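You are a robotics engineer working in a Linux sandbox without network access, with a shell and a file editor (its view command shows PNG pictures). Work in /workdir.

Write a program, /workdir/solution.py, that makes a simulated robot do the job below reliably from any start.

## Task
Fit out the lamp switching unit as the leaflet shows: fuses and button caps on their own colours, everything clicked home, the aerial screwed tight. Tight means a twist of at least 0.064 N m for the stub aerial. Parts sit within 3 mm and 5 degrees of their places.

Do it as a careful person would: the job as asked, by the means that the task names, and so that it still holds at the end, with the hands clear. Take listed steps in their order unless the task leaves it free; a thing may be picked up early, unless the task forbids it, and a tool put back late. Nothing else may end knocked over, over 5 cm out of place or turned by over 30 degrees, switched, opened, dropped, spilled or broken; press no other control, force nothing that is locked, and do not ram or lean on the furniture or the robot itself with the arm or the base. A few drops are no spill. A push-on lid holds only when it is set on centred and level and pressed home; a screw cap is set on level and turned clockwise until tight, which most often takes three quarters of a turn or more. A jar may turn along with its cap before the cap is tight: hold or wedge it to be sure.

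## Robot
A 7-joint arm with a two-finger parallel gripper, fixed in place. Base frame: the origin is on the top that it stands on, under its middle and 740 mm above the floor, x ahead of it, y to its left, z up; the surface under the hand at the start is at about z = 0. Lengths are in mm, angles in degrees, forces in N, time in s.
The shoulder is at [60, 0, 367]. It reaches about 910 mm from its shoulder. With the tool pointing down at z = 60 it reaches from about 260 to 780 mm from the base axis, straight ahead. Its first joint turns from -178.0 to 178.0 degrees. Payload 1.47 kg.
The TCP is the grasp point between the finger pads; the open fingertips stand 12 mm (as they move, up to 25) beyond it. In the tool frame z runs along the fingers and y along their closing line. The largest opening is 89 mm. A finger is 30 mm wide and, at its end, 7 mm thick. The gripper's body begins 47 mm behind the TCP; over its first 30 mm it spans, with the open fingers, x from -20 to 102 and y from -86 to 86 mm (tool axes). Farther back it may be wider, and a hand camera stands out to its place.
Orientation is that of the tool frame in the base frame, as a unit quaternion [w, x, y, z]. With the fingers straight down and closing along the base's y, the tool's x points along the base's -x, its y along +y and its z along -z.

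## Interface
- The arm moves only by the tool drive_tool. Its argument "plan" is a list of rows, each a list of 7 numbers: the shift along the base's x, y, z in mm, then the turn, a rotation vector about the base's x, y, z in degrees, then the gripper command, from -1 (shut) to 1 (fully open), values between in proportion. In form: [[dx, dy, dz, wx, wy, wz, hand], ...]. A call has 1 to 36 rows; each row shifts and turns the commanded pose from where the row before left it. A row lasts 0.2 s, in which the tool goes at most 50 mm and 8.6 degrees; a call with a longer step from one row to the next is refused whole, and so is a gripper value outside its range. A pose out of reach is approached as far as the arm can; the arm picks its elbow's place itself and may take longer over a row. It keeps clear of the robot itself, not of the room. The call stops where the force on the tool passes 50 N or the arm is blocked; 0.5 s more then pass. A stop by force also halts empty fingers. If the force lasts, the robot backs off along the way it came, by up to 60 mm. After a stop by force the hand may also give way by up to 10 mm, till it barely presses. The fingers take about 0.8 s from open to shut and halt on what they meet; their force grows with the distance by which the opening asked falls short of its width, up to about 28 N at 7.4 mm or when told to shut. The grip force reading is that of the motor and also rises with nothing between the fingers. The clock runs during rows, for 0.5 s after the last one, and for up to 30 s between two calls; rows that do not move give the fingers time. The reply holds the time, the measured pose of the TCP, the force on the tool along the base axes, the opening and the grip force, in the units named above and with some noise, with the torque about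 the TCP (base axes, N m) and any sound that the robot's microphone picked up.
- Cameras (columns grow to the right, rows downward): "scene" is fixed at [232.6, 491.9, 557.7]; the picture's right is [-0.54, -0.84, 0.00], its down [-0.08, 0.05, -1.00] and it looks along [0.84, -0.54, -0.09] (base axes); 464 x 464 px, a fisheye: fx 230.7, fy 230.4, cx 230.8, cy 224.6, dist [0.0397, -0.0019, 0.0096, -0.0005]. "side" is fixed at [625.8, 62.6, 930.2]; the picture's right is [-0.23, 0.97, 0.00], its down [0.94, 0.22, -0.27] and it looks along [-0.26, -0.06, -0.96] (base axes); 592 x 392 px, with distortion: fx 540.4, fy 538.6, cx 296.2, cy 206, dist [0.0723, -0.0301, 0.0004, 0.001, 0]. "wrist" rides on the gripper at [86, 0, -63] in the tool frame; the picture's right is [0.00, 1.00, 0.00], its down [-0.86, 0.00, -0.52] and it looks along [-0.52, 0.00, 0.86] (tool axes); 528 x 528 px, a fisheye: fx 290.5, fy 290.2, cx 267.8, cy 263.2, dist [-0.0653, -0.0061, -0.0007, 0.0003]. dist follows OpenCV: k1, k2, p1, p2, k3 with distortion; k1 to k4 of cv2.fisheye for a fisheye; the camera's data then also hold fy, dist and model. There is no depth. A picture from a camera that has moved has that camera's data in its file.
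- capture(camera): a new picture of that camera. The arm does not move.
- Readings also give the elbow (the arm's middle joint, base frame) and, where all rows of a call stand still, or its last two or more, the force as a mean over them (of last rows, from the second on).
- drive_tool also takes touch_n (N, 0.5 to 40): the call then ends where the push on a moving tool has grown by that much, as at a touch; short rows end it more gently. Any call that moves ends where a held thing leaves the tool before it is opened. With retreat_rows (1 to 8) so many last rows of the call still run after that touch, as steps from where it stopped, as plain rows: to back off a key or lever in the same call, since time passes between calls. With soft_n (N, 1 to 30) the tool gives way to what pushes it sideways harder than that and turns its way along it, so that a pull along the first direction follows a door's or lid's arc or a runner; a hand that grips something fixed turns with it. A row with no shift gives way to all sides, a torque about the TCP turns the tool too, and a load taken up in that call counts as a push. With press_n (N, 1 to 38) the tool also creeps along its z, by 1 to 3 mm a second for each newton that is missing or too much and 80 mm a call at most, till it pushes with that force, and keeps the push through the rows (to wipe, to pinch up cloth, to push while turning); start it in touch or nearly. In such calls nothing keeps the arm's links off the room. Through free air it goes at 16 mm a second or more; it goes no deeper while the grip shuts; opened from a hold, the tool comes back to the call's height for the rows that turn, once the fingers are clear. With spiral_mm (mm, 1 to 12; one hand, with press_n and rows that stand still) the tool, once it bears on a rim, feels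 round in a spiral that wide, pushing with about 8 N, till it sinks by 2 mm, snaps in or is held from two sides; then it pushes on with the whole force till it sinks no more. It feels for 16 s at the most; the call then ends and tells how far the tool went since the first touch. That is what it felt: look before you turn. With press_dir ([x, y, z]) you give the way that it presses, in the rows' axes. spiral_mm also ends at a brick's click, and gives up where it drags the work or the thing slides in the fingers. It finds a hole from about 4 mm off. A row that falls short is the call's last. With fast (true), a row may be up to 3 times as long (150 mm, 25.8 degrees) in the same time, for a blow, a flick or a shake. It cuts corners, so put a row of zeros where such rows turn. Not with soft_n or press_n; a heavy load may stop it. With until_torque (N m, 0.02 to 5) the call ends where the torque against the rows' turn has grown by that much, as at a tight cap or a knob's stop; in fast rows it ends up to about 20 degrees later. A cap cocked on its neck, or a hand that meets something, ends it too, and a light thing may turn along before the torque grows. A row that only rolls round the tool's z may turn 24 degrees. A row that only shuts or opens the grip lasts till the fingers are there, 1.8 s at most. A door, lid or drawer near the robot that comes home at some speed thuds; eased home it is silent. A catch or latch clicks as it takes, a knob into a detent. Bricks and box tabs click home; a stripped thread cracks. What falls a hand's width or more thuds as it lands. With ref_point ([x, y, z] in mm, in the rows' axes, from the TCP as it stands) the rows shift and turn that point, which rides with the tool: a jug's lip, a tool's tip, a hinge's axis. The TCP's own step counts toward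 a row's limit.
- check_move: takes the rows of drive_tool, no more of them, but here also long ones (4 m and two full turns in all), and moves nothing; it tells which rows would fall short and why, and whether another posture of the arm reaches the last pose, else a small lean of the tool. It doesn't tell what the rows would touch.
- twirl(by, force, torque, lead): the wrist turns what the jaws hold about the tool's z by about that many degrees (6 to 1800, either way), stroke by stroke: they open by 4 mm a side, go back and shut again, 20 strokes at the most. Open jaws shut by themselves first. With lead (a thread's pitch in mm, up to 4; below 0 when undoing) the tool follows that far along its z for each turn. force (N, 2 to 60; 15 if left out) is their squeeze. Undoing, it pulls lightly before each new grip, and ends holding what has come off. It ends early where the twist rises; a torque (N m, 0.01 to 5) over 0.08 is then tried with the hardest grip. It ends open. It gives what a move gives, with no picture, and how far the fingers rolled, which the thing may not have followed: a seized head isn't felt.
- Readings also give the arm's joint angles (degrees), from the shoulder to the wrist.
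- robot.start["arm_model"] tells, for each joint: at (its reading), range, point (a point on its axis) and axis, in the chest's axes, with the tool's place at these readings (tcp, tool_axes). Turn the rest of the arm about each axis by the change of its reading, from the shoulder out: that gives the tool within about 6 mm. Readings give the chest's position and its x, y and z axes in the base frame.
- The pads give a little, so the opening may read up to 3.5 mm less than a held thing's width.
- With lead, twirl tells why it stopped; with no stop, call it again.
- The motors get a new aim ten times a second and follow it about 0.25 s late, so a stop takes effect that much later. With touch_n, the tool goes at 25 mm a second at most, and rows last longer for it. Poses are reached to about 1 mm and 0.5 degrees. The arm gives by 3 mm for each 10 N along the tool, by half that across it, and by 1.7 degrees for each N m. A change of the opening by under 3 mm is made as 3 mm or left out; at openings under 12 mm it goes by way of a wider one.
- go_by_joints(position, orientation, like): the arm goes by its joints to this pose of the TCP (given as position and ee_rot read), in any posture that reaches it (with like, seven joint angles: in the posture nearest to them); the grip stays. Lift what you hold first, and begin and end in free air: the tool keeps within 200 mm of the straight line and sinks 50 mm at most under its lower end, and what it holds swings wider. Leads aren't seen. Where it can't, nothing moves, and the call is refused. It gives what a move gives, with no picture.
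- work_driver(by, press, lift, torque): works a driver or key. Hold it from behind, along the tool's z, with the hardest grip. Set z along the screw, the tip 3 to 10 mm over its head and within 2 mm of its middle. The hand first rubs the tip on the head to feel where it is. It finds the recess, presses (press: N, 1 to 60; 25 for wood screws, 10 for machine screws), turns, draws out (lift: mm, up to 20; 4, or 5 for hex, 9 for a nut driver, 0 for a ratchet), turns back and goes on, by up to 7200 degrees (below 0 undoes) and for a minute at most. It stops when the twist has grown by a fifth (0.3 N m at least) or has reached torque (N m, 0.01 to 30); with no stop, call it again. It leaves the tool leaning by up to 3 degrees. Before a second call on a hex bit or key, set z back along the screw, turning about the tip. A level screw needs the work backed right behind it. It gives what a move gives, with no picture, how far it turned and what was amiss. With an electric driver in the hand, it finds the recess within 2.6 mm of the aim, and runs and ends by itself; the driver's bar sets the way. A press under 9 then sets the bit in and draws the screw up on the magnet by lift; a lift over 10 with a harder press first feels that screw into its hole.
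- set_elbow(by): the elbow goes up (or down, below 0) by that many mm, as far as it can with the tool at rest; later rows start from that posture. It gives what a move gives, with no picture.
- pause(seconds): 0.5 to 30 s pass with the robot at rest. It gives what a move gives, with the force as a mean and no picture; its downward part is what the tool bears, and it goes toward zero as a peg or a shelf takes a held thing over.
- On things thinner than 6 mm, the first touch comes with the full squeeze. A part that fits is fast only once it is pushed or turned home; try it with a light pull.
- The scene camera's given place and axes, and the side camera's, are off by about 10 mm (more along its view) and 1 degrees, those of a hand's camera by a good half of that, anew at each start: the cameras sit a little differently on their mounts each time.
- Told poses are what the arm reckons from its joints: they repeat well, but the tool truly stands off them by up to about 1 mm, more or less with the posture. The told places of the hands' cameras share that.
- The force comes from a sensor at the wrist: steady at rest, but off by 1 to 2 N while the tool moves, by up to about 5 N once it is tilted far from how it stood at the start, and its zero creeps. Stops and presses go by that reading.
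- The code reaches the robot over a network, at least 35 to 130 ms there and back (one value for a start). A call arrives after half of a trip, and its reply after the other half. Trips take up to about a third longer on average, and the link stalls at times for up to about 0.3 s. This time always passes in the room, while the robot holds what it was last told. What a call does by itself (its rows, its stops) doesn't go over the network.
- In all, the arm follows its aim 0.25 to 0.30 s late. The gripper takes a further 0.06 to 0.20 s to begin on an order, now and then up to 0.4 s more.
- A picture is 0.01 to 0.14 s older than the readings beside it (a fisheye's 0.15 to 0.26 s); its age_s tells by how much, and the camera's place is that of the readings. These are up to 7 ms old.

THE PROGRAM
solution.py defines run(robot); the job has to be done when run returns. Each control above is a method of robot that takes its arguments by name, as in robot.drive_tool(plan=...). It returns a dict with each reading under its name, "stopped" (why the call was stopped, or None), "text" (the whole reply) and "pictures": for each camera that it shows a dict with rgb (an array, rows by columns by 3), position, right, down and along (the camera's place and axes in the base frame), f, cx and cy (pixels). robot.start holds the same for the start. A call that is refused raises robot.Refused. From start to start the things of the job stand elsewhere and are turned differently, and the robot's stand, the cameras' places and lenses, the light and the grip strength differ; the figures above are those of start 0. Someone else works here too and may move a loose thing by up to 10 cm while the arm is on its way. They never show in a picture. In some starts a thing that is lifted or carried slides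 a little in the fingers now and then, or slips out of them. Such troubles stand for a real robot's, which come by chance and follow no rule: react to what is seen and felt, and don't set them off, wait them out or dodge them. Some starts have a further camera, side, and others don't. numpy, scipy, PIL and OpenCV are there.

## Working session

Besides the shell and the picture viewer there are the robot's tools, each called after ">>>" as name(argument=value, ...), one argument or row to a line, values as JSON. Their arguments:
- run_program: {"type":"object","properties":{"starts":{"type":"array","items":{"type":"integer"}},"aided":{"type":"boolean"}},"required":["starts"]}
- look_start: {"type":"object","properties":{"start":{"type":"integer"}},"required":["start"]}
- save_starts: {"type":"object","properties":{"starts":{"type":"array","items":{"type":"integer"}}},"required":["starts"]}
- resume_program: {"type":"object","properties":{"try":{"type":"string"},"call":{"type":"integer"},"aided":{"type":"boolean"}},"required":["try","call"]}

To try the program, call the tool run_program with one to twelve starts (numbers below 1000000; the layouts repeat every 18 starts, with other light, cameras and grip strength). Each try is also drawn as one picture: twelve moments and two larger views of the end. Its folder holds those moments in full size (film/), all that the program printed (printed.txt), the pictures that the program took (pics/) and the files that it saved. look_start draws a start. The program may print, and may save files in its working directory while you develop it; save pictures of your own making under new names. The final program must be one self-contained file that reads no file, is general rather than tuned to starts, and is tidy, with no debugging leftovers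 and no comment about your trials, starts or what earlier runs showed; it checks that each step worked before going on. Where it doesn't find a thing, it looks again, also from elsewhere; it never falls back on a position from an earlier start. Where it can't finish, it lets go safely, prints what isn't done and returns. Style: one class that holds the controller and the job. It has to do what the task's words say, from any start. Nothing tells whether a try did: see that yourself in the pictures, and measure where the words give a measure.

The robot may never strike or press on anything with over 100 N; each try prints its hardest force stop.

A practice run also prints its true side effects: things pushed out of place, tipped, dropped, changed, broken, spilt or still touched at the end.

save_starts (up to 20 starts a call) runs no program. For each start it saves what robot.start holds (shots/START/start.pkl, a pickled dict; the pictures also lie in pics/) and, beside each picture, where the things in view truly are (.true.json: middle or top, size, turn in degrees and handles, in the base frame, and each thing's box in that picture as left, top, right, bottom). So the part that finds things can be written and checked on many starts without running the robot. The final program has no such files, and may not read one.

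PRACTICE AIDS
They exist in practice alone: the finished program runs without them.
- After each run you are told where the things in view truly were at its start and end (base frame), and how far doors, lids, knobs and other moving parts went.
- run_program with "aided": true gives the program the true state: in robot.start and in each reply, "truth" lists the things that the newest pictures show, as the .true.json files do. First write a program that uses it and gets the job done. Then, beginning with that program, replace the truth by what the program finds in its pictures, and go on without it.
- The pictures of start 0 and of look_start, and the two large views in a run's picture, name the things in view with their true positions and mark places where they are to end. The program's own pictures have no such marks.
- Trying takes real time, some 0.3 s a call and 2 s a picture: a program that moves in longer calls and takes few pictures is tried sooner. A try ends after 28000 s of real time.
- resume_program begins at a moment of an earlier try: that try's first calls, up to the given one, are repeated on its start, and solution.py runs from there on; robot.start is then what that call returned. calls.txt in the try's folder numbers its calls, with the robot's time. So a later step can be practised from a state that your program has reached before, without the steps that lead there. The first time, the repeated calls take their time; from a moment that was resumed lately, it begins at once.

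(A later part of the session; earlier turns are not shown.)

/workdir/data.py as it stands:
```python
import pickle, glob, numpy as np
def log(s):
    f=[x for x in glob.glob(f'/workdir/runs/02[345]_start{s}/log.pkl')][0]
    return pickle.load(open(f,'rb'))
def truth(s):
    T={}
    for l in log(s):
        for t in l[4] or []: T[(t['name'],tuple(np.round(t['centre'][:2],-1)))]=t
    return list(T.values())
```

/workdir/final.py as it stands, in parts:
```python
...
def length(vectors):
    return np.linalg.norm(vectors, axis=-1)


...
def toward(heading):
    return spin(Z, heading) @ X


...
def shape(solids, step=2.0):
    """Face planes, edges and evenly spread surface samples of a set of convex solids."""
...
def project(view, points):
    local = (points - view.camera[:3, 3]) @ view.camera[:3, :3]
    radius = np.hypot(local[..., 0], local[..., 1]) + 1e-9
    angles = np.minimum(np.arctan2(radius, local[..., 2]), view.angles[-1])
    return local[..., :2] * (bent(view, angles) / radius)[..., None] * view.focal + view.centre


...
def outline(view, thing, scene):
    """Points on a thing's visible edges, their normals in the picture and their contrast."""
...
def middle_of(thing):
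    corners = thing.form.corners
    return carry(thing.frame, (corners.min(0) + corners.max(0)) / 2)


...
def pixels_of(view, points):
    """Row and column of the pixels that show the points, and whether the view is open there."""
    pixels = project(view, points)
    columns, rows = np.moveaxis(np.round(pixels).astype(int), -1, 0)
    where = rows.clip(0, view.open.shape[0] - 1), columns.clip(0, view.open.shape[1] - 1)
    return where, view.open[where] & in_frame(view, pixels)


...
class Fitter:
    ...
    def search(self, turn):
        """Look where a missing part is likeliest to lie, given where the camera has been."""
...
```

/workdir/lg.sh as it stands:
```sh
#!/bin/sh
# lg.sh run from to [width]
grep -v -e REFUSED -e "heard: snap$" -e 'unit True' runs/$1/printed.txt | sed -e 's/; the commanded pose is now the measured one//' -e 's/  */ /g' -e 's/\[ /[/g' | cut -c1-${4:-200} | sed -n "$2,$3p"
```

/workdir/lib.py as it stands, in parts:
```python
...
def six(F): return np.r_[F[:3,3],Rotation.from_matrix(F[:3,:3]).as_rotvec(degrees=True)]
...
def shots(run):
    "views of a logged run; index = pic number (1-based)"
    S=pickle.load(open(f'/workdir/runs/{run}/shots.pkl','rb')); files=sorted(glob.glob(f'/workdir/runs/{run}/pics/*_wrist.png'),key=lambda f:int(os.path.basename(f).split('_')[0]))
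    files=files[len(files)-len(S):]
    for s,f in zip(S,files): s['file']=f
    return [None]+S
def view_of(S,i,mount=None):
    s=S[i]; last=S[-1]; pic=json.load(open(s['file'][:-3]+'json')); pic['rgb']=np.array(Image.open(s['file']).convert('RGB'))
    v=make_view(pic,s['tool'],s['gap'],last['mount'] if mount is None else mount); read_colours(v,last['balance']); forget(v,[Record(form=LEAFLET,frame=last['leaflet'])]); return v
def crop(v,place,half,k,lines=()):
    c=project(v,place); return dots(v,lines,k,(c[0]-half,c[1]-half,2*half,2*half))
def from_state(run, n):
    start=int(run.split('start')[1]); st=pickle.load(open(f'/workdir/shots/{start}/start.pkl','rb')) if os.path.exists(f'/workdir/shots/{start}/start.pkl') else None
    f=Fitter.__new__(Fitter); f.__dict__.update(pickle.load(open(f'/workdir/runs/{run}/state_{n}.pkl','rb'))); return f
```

```bash
cd /workdir; cat t21.py; cat lib.py; ls runs/035_start38/pics | head -5; python - <<'E'
from PIL import Image
import glob
fs=sorted(glob.glob('/workdir/runs/035_start38/pics/*wrist.png')); print(len(fs), fs[38:46])
ims=[Image.open(f) for f in [fs[38],fs[40],fs[41],fs[43],fs[45],fs[47]]]
W=Image.new('RGB',(528*3,528*2))
for i,im in enumerate(ims): W.paste(im,(528*(i%3),528*(i//3)))
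W.save('/workdir/tmp/v.png')
E
```

```text
from lib import *
# t21.py run half k pic:x,y,z ...
S=shots(sys.argv[1]); half=int(sys.argv[2]); k=int(sys.argv[3]); ims=[]
for a in sys.argv[4:]:
    n,_,p=a.partition(':'); v=view_of(S,int(n))
    im=crop(v,np.array([float(x) for x in p.split(',')]),half,k) if p else cv2.resize(v.rgb.clip(0,255).astype(np.uint8),(2*half*k,)*2,interpolation=cv2.INTER_AREA)
    o=np.zeros((2*half*k,2*half*k,3),np.uint8); o[:im.shape[0],:im.shape[1]]=im; cv2.putText(o,n,(4,18),0,.6,(255,255,0),2); ims.append(o)
w=max(1,1300//(2*half*k))
while len(ims)%w and len(ims)>w: ims.append(ims[0]*0)
Image.fromarray(np.vstack([np.hstack(ims[i:i+w]) for i in range(0,len(ims),w)])).save('tmp/v.png')
import glob,sys
from data import *
from tools import sheet
import os
for f in os.environ.get('PARTS','a_geom b_models c_edges d_find e_grips f_job').split(): exec(compile(open(f'/workdir/src/{f}.py').read(),f,'exec'))
np.set_printoptions(precision=2,suppress=True,linewidth=170)
def six(F): return np.r_[F[:3,3],Rotation.from_matrix(F[:3,:3]).as_rotvec(degrees=True)]
def dots(view,lines,k=3,box=None):
    im=cv2.resize(view.rgb.clip(0,255).astype(np.uint8),None,fx=k,fy=k,interpolation=cv2.INTER_CUBIC)
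    for l in lines:
        if l is None: continue
        for p in l.pixels: cv2.circle(im,tuple(np.round(((p+.5)*k-.5)*8).astype(int)),7,(0,255,255),-1,cv2.LINE_AA,3)
    if box: x,y,w,h=[int(v*k) for v in box]; im=im[max(0,y):y+h,max(0,x):x+w]
    return im
def true_part(t):
    n=t['name'].split(); R=spin(Z,t.get('yaw',0))
    if n[-1]=='fuse': kind,col,R='fuse',n[0],R@spin(X,t['tilt'])
    elif n[-1]=='cap': kind,col='cap',n[0]; R=R@spin(X,t['tilt'])
    elif n[0]=='relay': kind,col,R='relay','blue',R@spin(X,t['tilt'])
    elif n[0]=='radio': kind,col='radio','red'; R=R@spin(X,t['tilt'])
    elif n[-1]=='aerial': kind,col,R='aerial','brass',R@spin(Z,90)@spin(X,t['tilt'])
    else: return None
    form=part_shape(kind,col); mid=(form.corners.min(0)+form.corners.max(0))/2
    F=pose(R,t['centre']-R@mid)
    if t['centre'][2]<12 and not(kind=='fuse' and t['centre'][2]>4): F[2,3]-=carry(F,form.corners)[:,2].min()
    return Record(kind=kind,colour=col,form=form,frame=F,name=t['name'])
import json
from PIL import Image
def shots(run):
    "views of a logged run; index = pic number (1-based)"
    S=pickle.load(open(f'/workdir/runs/{run}/shots.pkl','rb')); files=sorted(glob.glob(f'/workdir/runs/{run}/pics/*_wrist.png'),key=lambda f:int(os.path.basename(f).split('_')[0]))
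    files=files[len(files)-len(S):]
    for s,f in zip(S,files): s['file']=f
    return [None]+S
def view_of(S,i,mount=None):
    s=S[i]; last=S[-1]; pic=json.load(open(s['file'][:-3]+'json')); pic['rgb']=np.array(Image.open(s['file']).convert('RGB'))
    v=make_view(pic,s['tool'],s['gap'],last['mount'] if mount is None else mount); read_colours(v,last['balance']); forget(v,[Record(form=LEAFLET,frame=last['leaflet'])]); return v
def crop(v,place,half,k,lines=()):
    c=project(v,place); return dots(v,lines,k,(c[0]-half,c[1]-half,2*half,2*half))
def from_state(run, n):
    start=int(run.split('start')[1]); st=pickle.load(open(f'/workdir/shots/{start}/start.pkl','rb')) if os.path.exists(f'/workdir/shots/{start}/start.pkl') else None
    f=Fitter.__new__(Fitter); f.__dict__.update(pickle.load(open(f'/workdir/runs/{run}/state_{n}.pkl','rb'))); return f
000_scene.json
000_scene.png
000_side.json
000_side.png
000_wrist.json
127 ['/workdir/runs/035_start38/pics/353_wrist.png', '/workdir/runs/035_start38/pics/368_wrist.png', '/workdir/runs/035_start38/pics/371_wrist.png', '/workdir/runs/035_start38/pics/373_wrist.png', '/workdir/runs/035_start38/pics/376_wrist.png', '/workdir/runs/035_start38/pics/378_wrist.png', '/workdir/runs/035_start38/pics/380_wrist.png', '/workdir/runs/035_start38/pics/382_wrist.png']
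```

View /workdir/tmp/v.png

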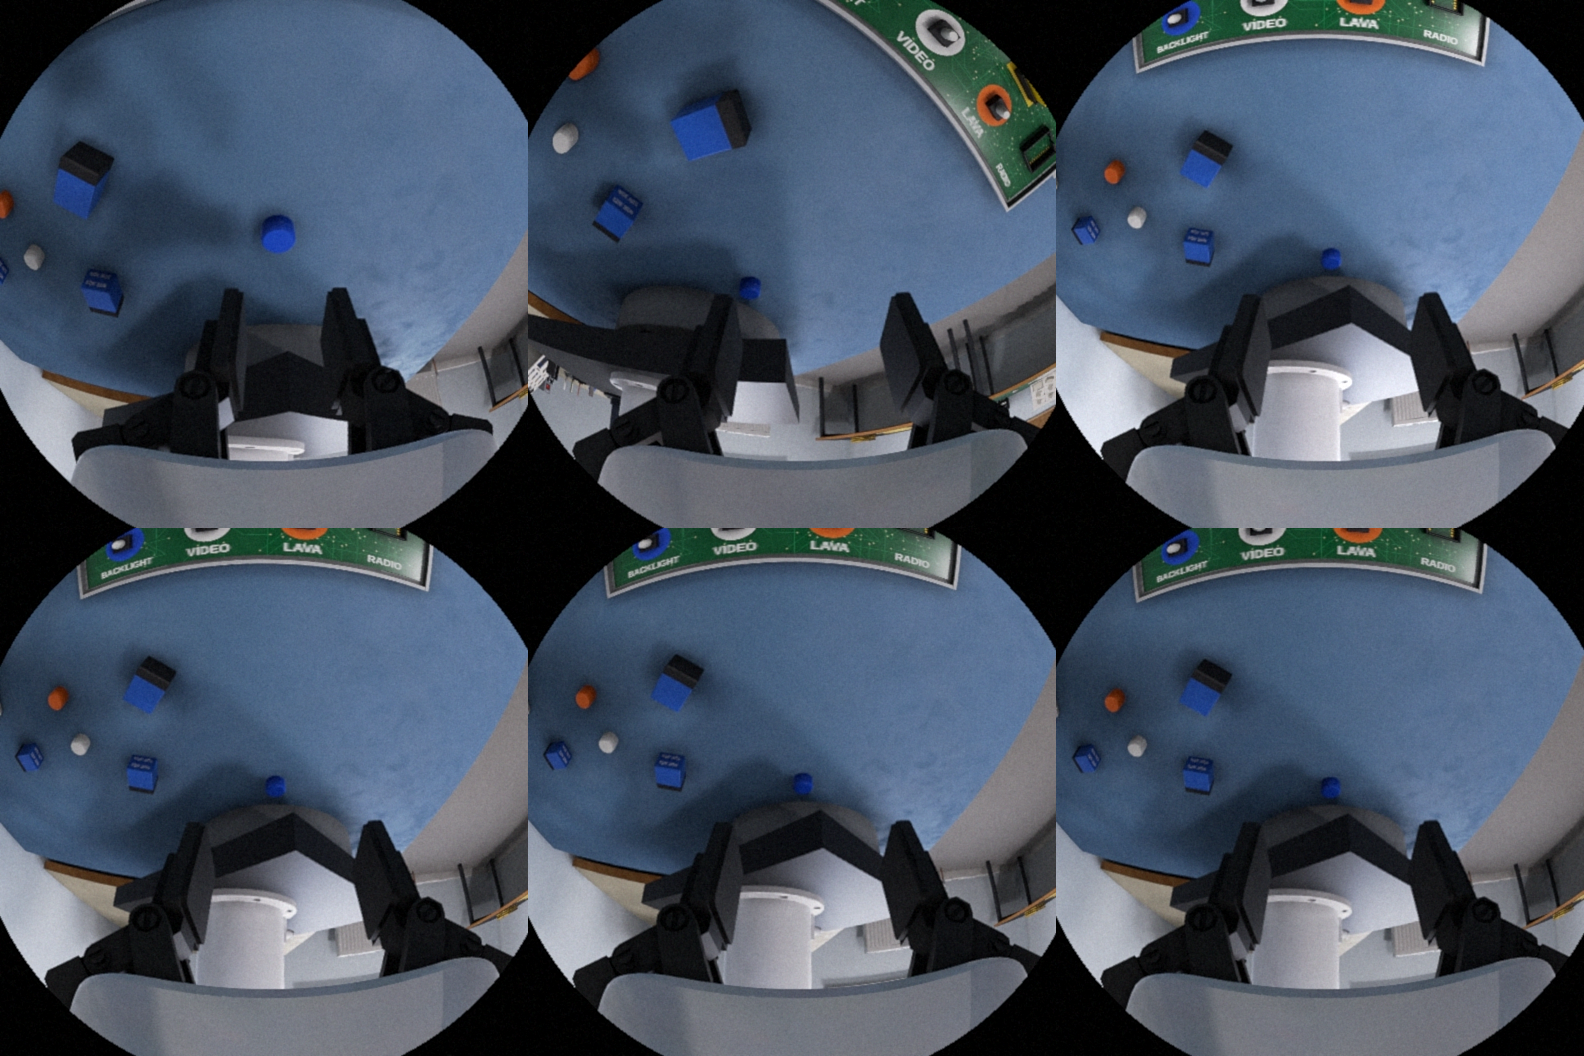

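```bash
cd /workdir; cat > t34.py <<'E'
from lib import *
# top-down rectified picture round the base at height z
def ortho(v,z,k=2):
    xs,ys=np.meshgrid(np.arange(300,-200,-1/k),np.arange(300,-250,-1/k),indexing='ij')
    P=np.dstack([xs,ys,xs*0+z]); px=project(v,P).astype(np.float32)
    im=(255*(cv2.remap(v.rgb,px,None,cv2.INTER_LINEAR).clip(0,255)/255)**0.55).astype(np.uint8).copy()
    to=lambda x,y:(int((300-y)*k),int((300-x)*k))
    if z==0:
        cv2.circle(im,to(0,0),int(125*k),(255,0,0),1); cv2.circle(im,to(0,0),int(110*k),(255,255,0),1)
    else: cv2.rectangle(im,to(138,220),to(-135,-130),(255,0,0),1)
    return im
ims=[]
for run,n,z in [a.split(':') for a in sys.argv[1:]]:
    S=shots(run); ims.append(ortho(view_of(S,int(n)),float(z),1))
while len(ims)%3: ims.append(ims[0]*0)
Image.fromarray(np.vstack([np.hstack(ims[i:i+3]) for i in range(0,len(ims),3)])).save('tmp/v.png')
E
grep -n "redfus\[ *15" runs/035_start14/printed.txt | cut -c1-120 | head -4;  grep -n "blurel\[ *18" runs/035_start5/printed.txt | cut -c1-120 | head -3; python t34.py 035_start38:41:0 035_start38:41:60 035_start38:41:100 035_start38:40:0 035_start38:40:60 035_start38:40:100
```

```text
17:      pic16 stock: redfus[152.5  -0.2   2.5] up[0. 1. 0.] m0.35 s0.72
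18:#85 t137/184 FOUND redfus[152.5  -0.2   2.5] up[0. 1. 0.] m0.35 s0.72  [('red fuse', [153.0, 0.0, 3.0], -159.0, 90)]
19:#88 t141/189 pick pic17 redfus[151.9  -0.7   2.6] up[ 0.  1. -0.] m0.39 s0.70 CARRY tot7.4 [160.   2.  29.] h20 t-36 
3:      racrac[ 230.  -651.9    6.5] up[-0. -0.  1.] m0.41 s0.55 | blurel[ 275.6 -215.1   10.5] up[0. 1. 0.] m0.43 s0.81
68:      pic43 stock: blurel[186.2   5.8  10.5] up[ 0.  1. -0.] m0.42 s0.75 | redfus[483.2 100.4   2.5] up[ 0.  1. -0.] 
153:      pic80 stock: blurel[185.9   7.1  10.5] up[-0.  1. -0.] m0.50 s0.56
```

View /workdir/tmp/v.png

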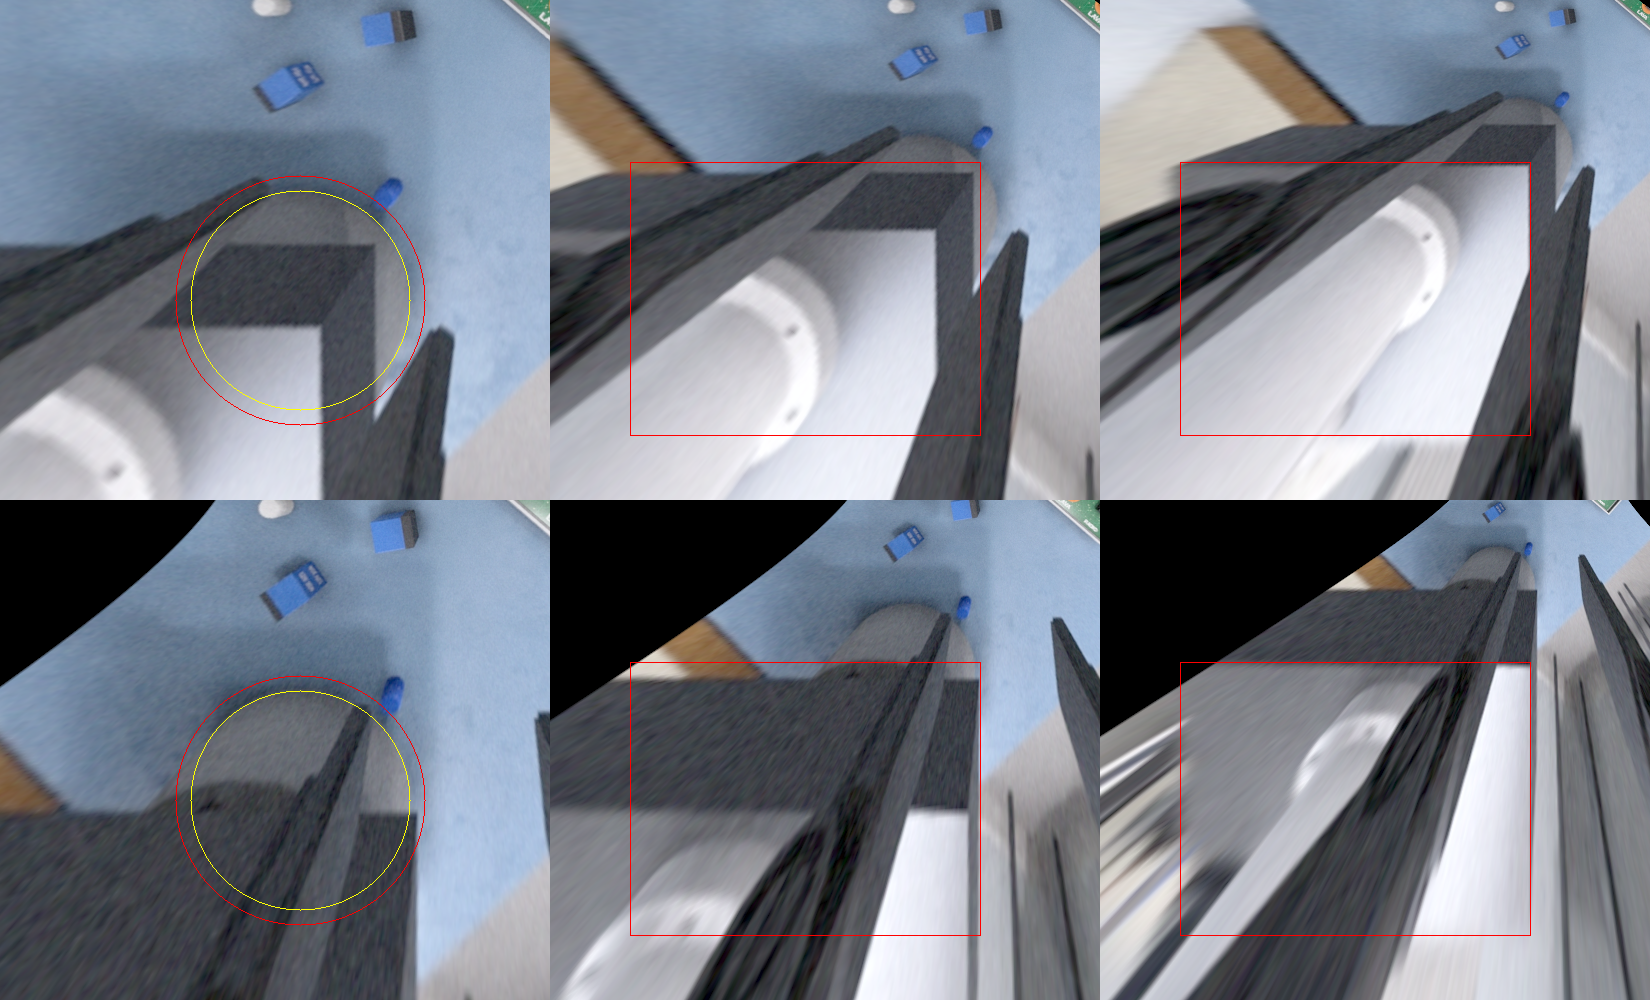

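```bash
cd /workdir; python t21.py 035_start39 70 3 11:660,-480,5 13:660,-480,5 15:660,-480,5; cp tmp/v.png tmp/v1.png; ./lg.sh 035_start43 1 60 200 | grep -v -e "follow unit" -e "stock: $"
```

```text
#14 t17/34 survey 6 unit [442.1 -337.7 43.7] leaflet [728.8 -163.9 -49.4]
#26 t42/67 study (('purple', 'red', 'yellow'), ('blue', 'white', 'orange')) mount [0.19, -1.2, 2.42, 0.01, 0.15, 0.3] unit [440.7 -334.7 -0.2 0. 0. 44.2] leaflet [729.8 -162.9 -49.8]
 racrac[680.4 -426.5 6.5] up[-0. 0. 1.] m0.37 s0.31 | blurel[258.7 -198.7 10.5] up[-0. 1. 0.] m0.39 s0.88 | blucap[415.4 -152.5 6.5] up[-0. 0. 1.] m0.73 s0.68 | blurel[315.4 -278.4 10.5] up[0. 1. -0.]
 pic11 stock: whicap[739.1 -488.1 6.5] up[0. -0. 1.] m0.50 s0.24 | purfus[636.3 -540.2 2.5] up[0. 1. 0.] m0.29 s0.73
#30 t52/77 FOUND purfus[636.3 -540.2 2.5] up[0. 1. 0.] m0.29 s0.73 [('purple fuse', [638.0, -542.0, 3.0], -180.0, 90)]
#34 t60/86 pick pic12 purfus[636.5 -539.4 2.5] up[0. 1. 0.] m0.29 s0.73 direct tot5.0 [636. -518. 26.] h-90 t59 gap31 q [-28. 66. -3. 69. -83. 48. 124.]
 #44 drive_tool stopped in row 3: the held thing left the tool
purple fuse: the fingers did not close on it
 pic14 stock: whicap[738.4 -489. 6.5] up[-0. 0. 1.] m0.50 s0.30 | purfus[640.7 -546.5 2.5] up[0. 1. -0.] m0.31 s0.86
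#53 t91/118 FOUND purfus[640.7 -546.5 2.5] up[0. 1. -0.] m0.31 s0.86 [('purple fuse', [643.0, -547.0, 3.0], 156.0, 90)]
#56 t97/126 pick pic15 purfus[641. -546.8 2.5] up[0. 1. -0.] m0.29 s0.74 CARRY tot4.9 [638. -546. 29.] h-24 t24 gap32 q [-48. 69. 6. 56. 8. 33. -29.]
purple fuse: the fingers did not close on it
 pic17 stock: purfus[641.7 -549.7 2.5] up[0. 1. 0.] m0.31 s0.91
#74 t127/152 FOUND purfus[641.7 -549.7 2.5] up[0. 1. 0.] m0.31 s0.91 [('purple fuse', [643.0, -552.0, 3.0], 163.0, 90)]
#78 t134/160 pick pic18 purfus[640.2 -552.1 2.5] up[0. 1. 0.] m0.36 s0.88 CARRY tot5.2 [632. -550. 29.] h-18 t36 gap32 q [-45. 64. -0. 69. 49. 22. -70.]
purple fuse: the fingers did not close on it
 pic20 stock: purfus[641.9 -554.6 2.5] up[0. 1. -0.] m0.34 s0.71
#97 t166/191 FOUND purfus[641.9 -554.6 2.5] up[0. 1. -0.] m0.34 s0.71 [('purple fuse', [644.0, -555.0, 3.0], 172.0, 90)]
#100 t175/200 pick pic21 purfus[642.1 -554.8 2.5] up[0. 1. -0.] m0.34 s0.91 CARRY tot6.3 [634. -554. 29.] h-9 t36 gap32 q [-50. 67. 2. 61. 44. 31. -76.]
purple fuse: the fingers did not close on it
 pic23 stock: purfus[654. -566.6 2.5] up[-0. 1. 0.] m0.31 s0.76 | whicap[737.3 -488.8 6.5] up[0. -0. 1.] m0.40 s0.30
#119 t206/231 FOUND purfus[654. -566.6 2.5] up[-0. 1. 0.] m0.31 s0.76 [('purple fuse', [656.0, -567.0, 3.0], -165.0, 90)]
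#125 t214/239 pick pic24 purfus[653.3 -565.2 2.5] up[-0. 1. 0.] m0.29 s0.68 direct tot3.2 [648. -545. 26.] h-76 t59 gap31 q [-36. 64. 1. 72. -102. 35. 127.]
 #135 drive_tool stopped in row 2: the held thing left the tool
purple fuse: the fingers did not close on it
 pic26 stock: purfus[660.9 -571.9 2.5] up[-0. 1. 0.] m0.33 s0.81
#148 t250/270 FOUND purfus[660.9 -571.9 2.5] up[-0. 1. 0.] m0.33 s0.81 [('purple fuse', [663.0, -573.0, 3.0], 169.0, 90)]
#152 t259/279 pick pic27 purfus[660.3 -572.9 2.5] up[-0. 1. 0.] m0.39 s0.83 CARRY tot7.3 [647. -570. 28.] h-11 t48 gap32 q [-64. 71. 26. 64. 40. 18. -87.]
purple fuse: the fingers did not close on it
 pic29 stock: whicap[738.7 -488.7 6.5] up[-0. 0. 1.] m0.43 s0.27 | purfus[676. -584.5 2.5] up[-0. 1. 0.] m0.32 s0.84
#171 t291/307 FOUND purfus[676. -584.5 2.5] up[-0. 1. 0.] m0.32 s0.84 [('purple fuse', [678.0, -585.0, 3.0], 108.0, 90)]
purple fuse: the arm has no clear way to it
 pic31 stock: purfus[674.1 -584. 2.5] up[0. 1. -0.] m0.31 s0.82 | whicap[736.6 -493.7 10. ] up[0. 1. 0.] m0.25 s0.33
#177 t302/324 FOUND purfus[674.1 -584. 2.5] up[0. 1. -0.] m0.31 s0.82 [('purple fuse', [678.0, -585.0, 3.0], 108.0, 90)]
#181 t312/337 pick pic32 purfus[675.2 -584.2 2.5] up[0. 1. -0.] m0.32 s0.75 CARRY tot10.3 [669. -566. 26.] h-71 t60 gap32 q [-10. 80. -51. 69. -45. 4. 110.]
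purple fuse: the fingers did not close on it
 pic34 stock: purfus[678.9 -591.6 2.5] up[-0. 1. -0.] m0.29 s0.67
#200 t345/365 FOUND purfus[678.9 -591.6 2.5] up[-0. 1. -0.] m0.29 s0.67 [('purple fuse', [681.0, -592.0, 3.0], 138.0, 90)]
purple fuse: the arm has no clear way to it
 pic36 stock: purfus[678.2 -591.7 2.5] up[-0. 1. 0.] m0.30 s0.83 | whicap[737.6 -493.9 10. ] up[0. 1. 0.] m0.24 s0.24
#206 t358/384 FOUND purfus[678.2 -591.7 2.5] up[-0. 1. 0.] m0.30 s0.83 [('purple fuse', [681.0, -592.0, 3.0], 138.0, 90)]
purple fuse: the arm has no clear way to it
 pic38 stock: purfus[677.8 -591.7 2.5] up[-0. 1. 0.] m0.31 s0.84 | whicap[738.2 -495. 10. ] up[0. 1. -0.] m0.23 s0.24
#210 t367/396 FOUND purfus[677.8 -591.7 2.5] up[-0. 1. 0.] m0.31 s0.84 [('purple fuse', [681.0, -592.0, 3.0], 138.0, 90)]
purple fuse: the arm has no clear way to it
 pic40 stock: purfus[678.6 -591.1 2.5] up[0. 1. -0.] m0.28 s0.67
#215 t379/414 FOUND purfus[678.6 -591.1 2.5] up[0. 1. -0.] m0.28 s0.67 [('purple fuse', [681.0, -592.0, 3.0], 138.0, 90)]
purple fuse: the arm has no clear way to it
 pic42 stock: purfus[678. -592.6 2.5] up[0. 1. 0.] m0.34 s0.83 | whicap[737.9 -495.6 10. ] up[-0. 1. -0.] m0.23 s0.17
#221 t393/432 FOUND purfus[678. -592.6 2.5] up[0. 1. 0.] m0.34 s0.83 [('purple fuse', [681.0, -592.0, 3.0], 138.0, 90)]
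purple fuse: the arm has no clear way to it
 pic44 stock: purfus[677.5 -591.5 2.5] up[-0. 1. 0.] m0.30 s0.78 | whicap[737.9 -494.2 10. ] up[0. 1. 0.] m0.27 s0.30
#225 t401/445 FOUND purfus[677.5 -591.5 2.5] up[-0. 1. 0.] m0.30 s0.78 [('purple fuse', [681.0, -592.0, 3.0], 138.0, 90)]
purple fuse: the arm has no clear way to it
 pic46 stock: purfus[678.7 -591. 2.5] up[-0. 1. -0.] m0.29 s0.69
#230 t413/462 FOUND purfus[678.7 -591. 2.5] up[-0. 1. -0.] m0.29 s0.69 [('purple fuse', [681.0, -592.0, 3.0], 138.0, 90)]
purple fuse: the arm has no clear way to it
 pic48 stock: purfus[678.7 -591.7 2.5] up[-0. 1. 0.] m0.32 s0.83 | whicap[740.3 -496.1 10. ] up[-0. 1. 0.] m0.23 s0.13
#236 t427/479 FOUND purfus[678.7 -591.7 2.5] up[-0. 1. 0.] m0.32 s0.83 [('purple fuse', [681.0, -592.0, 3.0], 138.0, 90)]
purple fuse: the arm has no clear way to it
```

View /workdir/tmp/v1.png

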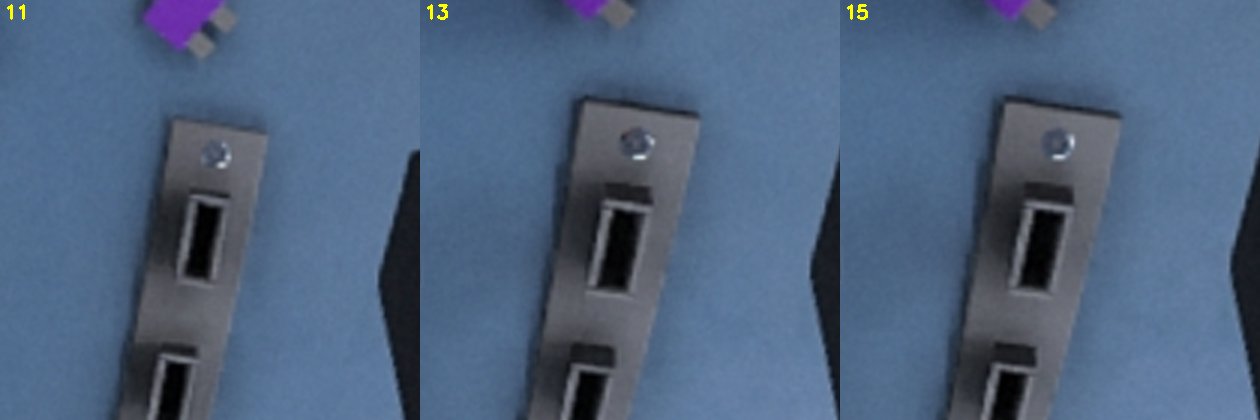

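```bash
cd /workdir; cat > t35.py <<'E'
from lib import *
# t35.py run state half k pics...: overlay loose things of a state
run=sys.argv[1]; f=from_state(run,int(sys.argv[2])); S=shots(run); half=int(sys.argv[3]); k=int(sys.argv[4]); ims=[]
for a in sys.argv[5:]:
    n,_,p=a.partition(':'); v=view_of(S,int(n)); P=np.array([float(x) for x in p.split(',')])
    L=[outline(v,t,[t]) for t in f.loose if length(middle_of(t)-P)<150 and pixels_of(v,middle_of(t))[1]]
    im=crop(v,P,half,k,L); o=np.zeros((2*half*k,2*half*k,3),np.uint8); o[:im.shape[0],:im.shape[1]]=im; ims.append(o)
Image.fromarray(np.hstack(ims)).save(f'tmp/v_{run}.png')
E
ls runs/035_start39/state_* runs/035_start43/state_* | sed 's/.*start//' | sort -t_ -k2 -n | head -12 | tr '\n' ' '; python t35.py 035_start39 26 130 2 11:640,-460,5 13:640,-460,5;  python t35.py 035_start43 26 130 2 11:690,-460,5 14:690,-460,5; python -c "
from PIL import Image; import numpy as np
Image.fromarray(np.vstack([np.array(Image.open(f'/workdir/tmp/v_035_start{s}.png')) for s in (39,43)])).save('/workdir/tmp/v.png')"; sed -n 34,46p runs/035_start43/calls.txt | cut -c1-330; sed -n 57,68p runs/035_start43/calls.txt | cut -c1-330
```

```text
39/state_26.pkl 43/state_26.pkl 39/state_32.pkl 39/state_38.pkl 39/state_44.pkl 43/state_49.pkl 39/state_50.pkl 39/state_56.pkl 39/state_62.pkl 39/state_68.pkl 43/state_71.pkl 39/state_74.pkl 34 59.6 s capture
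35 61.1 s drive_tool
36 65.3 s drive_tool
37 66.6 s drive_tool
38 67.9 s drive_tool
39 69.2 s drive_tool
40 72.9 s drive_tool
41 74.2 s drive_tool
42 75.5 s drive_tool
43 76.8 s drive_tool
44 78.1 s drive_tool
45 79.8 s drive_tool
46 81.4 s drive_tool
57 98.4 s drive_tool
58 102.1 s drive_tool
59 103.4 s drive_tool
60 104.7 s drive_tool
61 106.0 s drive_tool
62 109.7 s drive_tool
63 110.9 s drive_tool
64 112.4 s drive_tool
65 113.7 s drive_tool
66 115.4 s drive_tool
67 116.8 s drive_tool
68 118.5 s drive_tool
```

View /workdir/tmp/v.png

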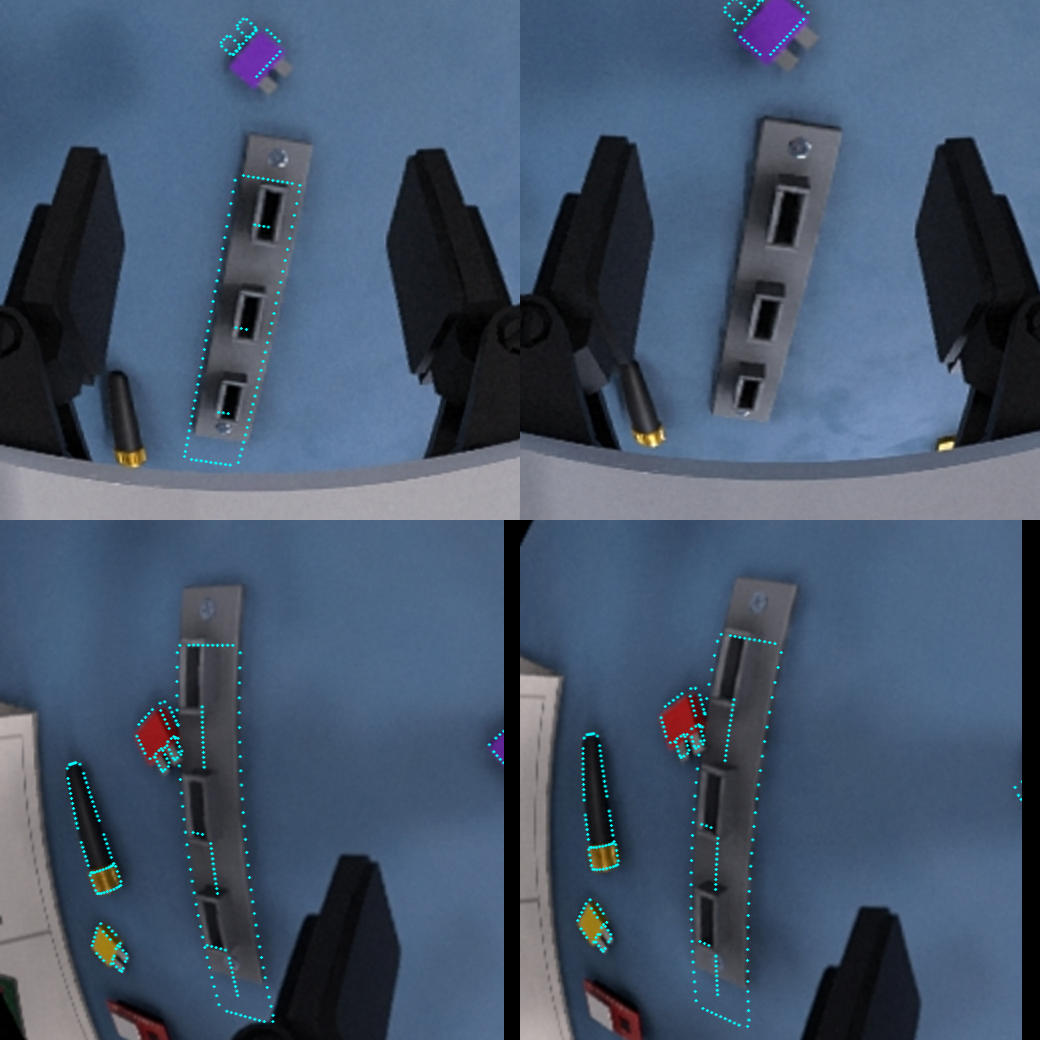

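```bash
cd /workdir; grep -n -E "yelfus.*(pick|FOUND)|pick.*yelfus|FOUND yelfus|inhand|^yellow|insert|  gap|push|gauge" runs/035_start43/printed.txt | sed -e 's/  */ /g' -e 's/\[ /[/g' | cut -c1-210 | head -48
```

```text
210:#404 t678/868 FOUND yelfus[689.3 -327.2 2.5] up[0. 1. -0.] m0.43 s0.74 [('yellow fuse', [692.0, -328.0, 3.0], 99.0, 90)]
211:#408 t684/874 pick pic117 yelfus[689.7 -328.6 2.5] up[0. 1. 0.] m0.47 s0.66 CARRY tot1.8 [688. -329. 28.] h9 t12 gap31 q [-29. 57. -0. 73. 12. 42. -47.]
212: gap 18.8 hold-planned [-0. 0. 0.] [-0.4 -0. -0.4]
215:#431 t729/918 FOUND yelfus[228.7 -329.5 2.6] up[-0. 1. -0.] m0.64 s0.83 [('yellow fuse', [230.0, -331.0, 3.0], -59.0, 90)]
216:#435 t738/928 pick pic120 yelfus[229.6 -331.6 2.6] up[-0. 1. -0.] m0.53 s0.64 direct tot3.5 [210. -343. 25.] h31 t62 gap31 q [-121. 45. 24. 116. 30. 69. -151.]
217: gap 18.8 hold-planned [0. 0.1 -0. ] [-0.2 -0. 0.2]
220: inhand sup0.81 shift [0.2 -0.6] True mid [473.2 -316.1 35.3] moved [-0. -0. -0.5] [('yellow fuse', [474.0, -317.0, 35.0], -136.0, 0)]
221:#453 t768/962 insert yellow fuse [489. -334. 50.] h-46 t-28 lean [0. 0.5] short 0 q [-39. 59. -0. 71. 3. 78. 5.]
222: push 1.1:-0.1 3.1:-0.1 3.6:1.3 4.7:2.7 5.3:3.6 5.6:4.1 6.1:6.2 6.1:6.5 6.5:7.4 7.7:8.4 7.8:8.9 8.0:9.2 8.6:10.3 8.9:11.7 9.1:11.2 9.3:12.7 9.6:13.6 9.7:13.9 10.0:15.3 10.1:18.3 side [-1.1 -5. ] F [-1.4 -1.
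225:#486 t811/1014 gauge pic123 yellow fuse rise None fast False ['0.33*0.34', '0.19*0.35', '0.26*0.38', '0.31*0.38', '0.30*0.39', '0.13*0.23'] [('yellow fuse', [473.0, -321.0, 23.0], -139.0, 18)]
226:yellow fuse: it is not in its socket
243:#512 t849/1059 FOUND yelfus[472. -320.7 24.5] up[0.2 0.2 1. ] m0.25 s0.88 propped [('yellow fuse', [473.0, -321.0, 23.0], -139.0, 18)]
244:#515 t854/1065 pick pic133 yelfus[472. -320.8 24.5] up[0.2 0.2 1. ] m0.48 s0.84 direct tot1.7 [473. -330. 54.] h43 t10 gap17 q [-43. 39. -0. 98. 13. 57. -94.]
245:yellow fuse: the fingers did not close on it
250:#534 t885/1095 FOUND yelfus[469.5 -318. 25.3] up[0.2 -0.1 1. ] m0.35 s0.76 propped [('yellow fuse', [471.0, -319.0, 24.0], -135.0, 12)]
251:#537 t890/1101 pick pic137 yelfus[469.5 -318.1 25.2] up[0.2 -0. 1. ] m0.55 s0.82 direct tot2.1 [465. -321. 56.] h43 t10 gap17 q [-41. 27. -0. 122. 20. 30. -102.]
252:yellow fuse: the fingers did not close on it
257:#556 t925/1132 FOUND yelfus[471.3 -315.5 20.2] up[0.2 -0.1 1. ] m0.31 s0.61 propped [('yellow fuse', [471.0, -318.0, 23.0], -135.0, 12)]
258:#559 t931/1138 pick pic141 yelfus[469. -318. 24.4] up[0.2 -0.1 1. ] m0.13 s0.72 direct tot1.9 [463. -320. 55.] h-45 t5 gap31 q [-42. 27. 1. 123. 29. 28. -23.]
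259:yellow fuse: the fingers did not close on it
264:#578 t963/1167 FOUND yelfus[468.8 -316. 24.1] up[-0.1 0.2 1. ] m0.12 s0.87 propped [('yellow fuse', [471.0, -317.0, 24.0], -134.0, 13)]
265:#581 t968/1171 pick pic145 yelfus[468.7 -316.1 23.9] up[-0.1 0.2 1. ] m0.10 s0.85 direct tot2.2 [467. -318. 55.] h-45 t-3 gap31 q [-38. 30. -1. 114. 6. 39. -1.]
266: gap 18.8 hold-planned [0. 0.1 0. ] [-0.1 0. 0.6]
269: inhand sup0.68 shift [0.5 -0.3] True mid [471.7 -317.3 34.8] moved [0.2 -0.2 -0. ] [('yellow fuse', [473.0, -318.0, 34.0], -135.0, 1)]
270:#596 t991/1191 insert yellow fuse [476. -322. 58.] h-46 t-15 lean [0. 0.3] short 0 q [-36. 44. -3. 97. 5. 54. 4.]
272: push 1.2:0.0 2.0:0.4 3.6:1.5 4.0:2.3 4.7:3.9 4.9:4.0 5.2:5.6 5.2:6.3 5.6:7.1 6.8:7.5 7.0:8.4 7.3:9.4 7.5:9.9 8.1:10.8 side [1.8 -5.9] F [-0.9 0.3]
273:yellow fuse: it slipped out of the fingers
278:#619 t1020/1232 gauge pic149 yellow fuse rise 3.0 fast False ['0.28*0.58', '0.28*0.59', '0.21*0.57', '0.31*0.58', '0.23*0.55', '0.08*0.33'] [('yellow fuse', [472.0, -321.0, 23.0], -135.0, 17)]
280: push 1.0:0.0 3.4:-0.7 4.2:0.1 4.5:2.0 5.0:3.5 5.0:4.0 5.2:5.7 5.6:6.8 6.1:8.0 6.2:8.4 6.5:8.7 7.0:9.1 7.2:9.5 7.7:10.4 7.8:13.1 7.8:14.9 7.8:14.8 8.6:15.2 8.8:17.0 9.9:14.7 21.4:0.9 side [1.7 -1.1] F [-0.6
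282:#646 t1056/1273 gauge pic150 yellow fuse rise None fast False ['0.22*0.02', '0.22*0.02', '0.21*0.02', '0.10*0.00', '0.12*0.00', '0.04*0.00'] []
283:yellow fuse: it is not in its socket
293:#660 t1078/1301 FOUND yelfus[475. -348.7 12.4] up[-0. 1. 0.] m0.53 s0.79 propped [('yellow fuse', [476.0, -349.0, 11.0], -61.0, 90)]
294:#665 t1089/1308 pick pic157 yelfus[474.9 -348.5 12. ] up[-0. 1. -0.] m0.15 s0.72 direct tot7.0 [494. -338. 35.] h-151 t59 gap24 q [-16. 75. -4. 47. -35. 101. 140.]
295: gap 18.8 hold-planned [0. 0.1 -0. ] [0.2 -0. 0.7]
298: inhand sup0.77 shift [0.1 1.3] True mid [472.2 -317.1 34.8] moved [-0. -0. 1.] [('yellow fuse', [471.0, -315.0, 35.0], 46.0, 0)]
299:#682 t1118/1337 insert yellow fuse [489. -334. 48.] h-46 t-31 lean [0. 0.5] short 0 q [-39. 63. -0. 65. 4. 83. 5.]
300: push 1.7:0.0 2.5:0.3 4.5:0.2 5.5:0.4 7.9:0.4 side [-0.1 0.4] F [-0.3 -0.1]
301: push 1.0:0.2 3.3:0.2 4.2:0.2 6.3:0.0 7.4:0.1 7.0:3.8 7.0:6.2 7.1:8.1 7.1:9.7 side [-0.3 -0.4] F [-0.7 1.5]
302: push 1.1:0.0 2.1:2.6 1.9:5.3 2.0:7.1 1.9:8.5 2.0:10.4 side [0.5 -0.1] F [0.4 2. ]
304:yellow fuse: it slipped out of the fingers
309:#727 t1176/1412 gauge pic161 yellow fuse rise None fast False ['0.12*0.01', '0.10*0.03', '0.11*0.06', '0.11*0.06', '0.08*0.07', '0.09*0.09'] []
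310:yellow fuse: it is not in its socket
347:yellow fuse: it is not to be found
356:#776 t1261/1532 FOUND yelfus[449.1 -309.9 18.2] up[-0.9 -0.4 0. ] m0.17 s0.68 propped [('yellow fuse', [450.0, -310.0, 18.0], 169.0, 90)]
357:#779 t1268/1541 pick pic184 yelfus[449. -310. 18.2] up[-0.9 -0.4 0. ] m0.16 s0.63 CARRY tot6.1 [453. -311. 43.] h-12 t0 gap32 q [-37. 28. -1. 122. 1. 31. -28.]
358: gap 19.7 hold-planned [-0. 0.2 -0. ] [-0.6 0. 0.2]
361:#802 t1310/1579 FOUND yelfus[359.8 -199.8 9.5] up[-1. -0. 0.] m0.44 s0.78 [('yellow fuse', [362.0, -200.0, 10.0], -121.0, 90)]
362:#805 t1317/1586 pick pic187 yelfus[360.4 -200.5 9.5] up[-1. -0. 0.] m0.44 s1.00 CARRY tot4.9 [362. -198. 31.] h59 t12 gap17 q [-39. 12. 3. 149. 32. 22. -121.]
```

```bash
cd /workdir; cat > t36.py <<'E'
from lib import *
import re
# per run: error of pick-time estimate vs truth in (heading, lateral) coords
for run in sys.argv[1:]:
    S=shots(run); out=[]
    for l in open(f'runs/{run}/printed.txt'):
        m=re.search(r'pick pic(\d+) (\w+)\[([^\]]*)\].*? h(-?\d+) t(-?\d+)',l)
        if not m or m[2][3:] in('aer',): continue
        p=np.array(m[3].split(),float); T=[t for t in S[int(m[1])]['truth'] if length(np.array(t['centre'])-p)<9]
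        if T:
            e=p-T[0]['centre']; h=float(m[4]); out.append((e@toward(h),e@toward(h+90),float(m[5]),length(p[:2])))
    o=np.array(out); hi=o[:,2]>45
    print(run,len(o),'tilted',o[hi,:2].mean(0),o[hi,:2].std(0),'upright',o[~hi,:2].mean(0),o[~hi,:2].std(0),six(S[-1]['mount']))
E
python t36.py 035_start{4,5,6,9,14,17,43,39,38,48} 2>&1 | grep -v Warn
```

```text
035_start4 13 tilted [-0.59 -0.32] [0.71 0.62] upright [ 0.05 -0.46] [0.8  0.77] [-4.15 -3.99  0.97 -0.15  0.07 -0.05]
035_start5 25 tilted [-1.27  0.02] [0.73 0.6 ] upright [-0.61 -0.05] [0.54 0.54] [-7.55  2.96  7.62  0.27  0.22  0.2 ]
035_start6 21 tilted [-0.21 -0.01] [0.91 0.32] upright [-0.2   0.39] [1.68 0.65] [ 3.28  2.2   4.3   0.22  0.43 -0.26]
035_start9 37 tilted [-0.2   0.14] [1.06 0.67] upright [-0.52  0.62] [0.45 0.56] [-1.96 -0.23  2.22 -0.36  0.62 -0.12]
035_start14 15 tilted [-0.44 -0.33] [0.77 0.72] upright [-0.76  0.02] [0.64 0.36] [-2.01  3.84 -6.71 -0.2  -0.37 -0.39]
035_start17 30 tilted [-0.98  0.06] [0.61 0.59] upright [-0.99  0.07] [0.81 0.69] [ 6.83 -4.34  8.02 -0.13  0.07  0.39]
035_start43 18 tilted [-1.31 -1.  ] [1.23 0.87] upright [-1.58 -0.09] [0.71 0.95] [ 0.19 -1.2   2.42  0.01  0.15  0.3 ]
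035_start39 3 tilted [-0.02 -0.82] [0.24 0.36] upright [ 0.66 -0.3 ] [0. 0.] [-2.12 -1.77 -2.49  0.17  0.47 -0.56]
035_start38 9 tilted [ 0.37 -0.64] [0.24 0.52] upright [-0.58 -0.05] [0.88 0.79] [-5.67  7.53  1.8   0.09 -0.33  0.18]
035_start48 13 tilted [-0.74  0.05] [0.67 0.41] upright [-0.14 -0.69] [0.75 0.42] [ 2.52 -1.19  4.83  0.16 -0.35  0.16]
```

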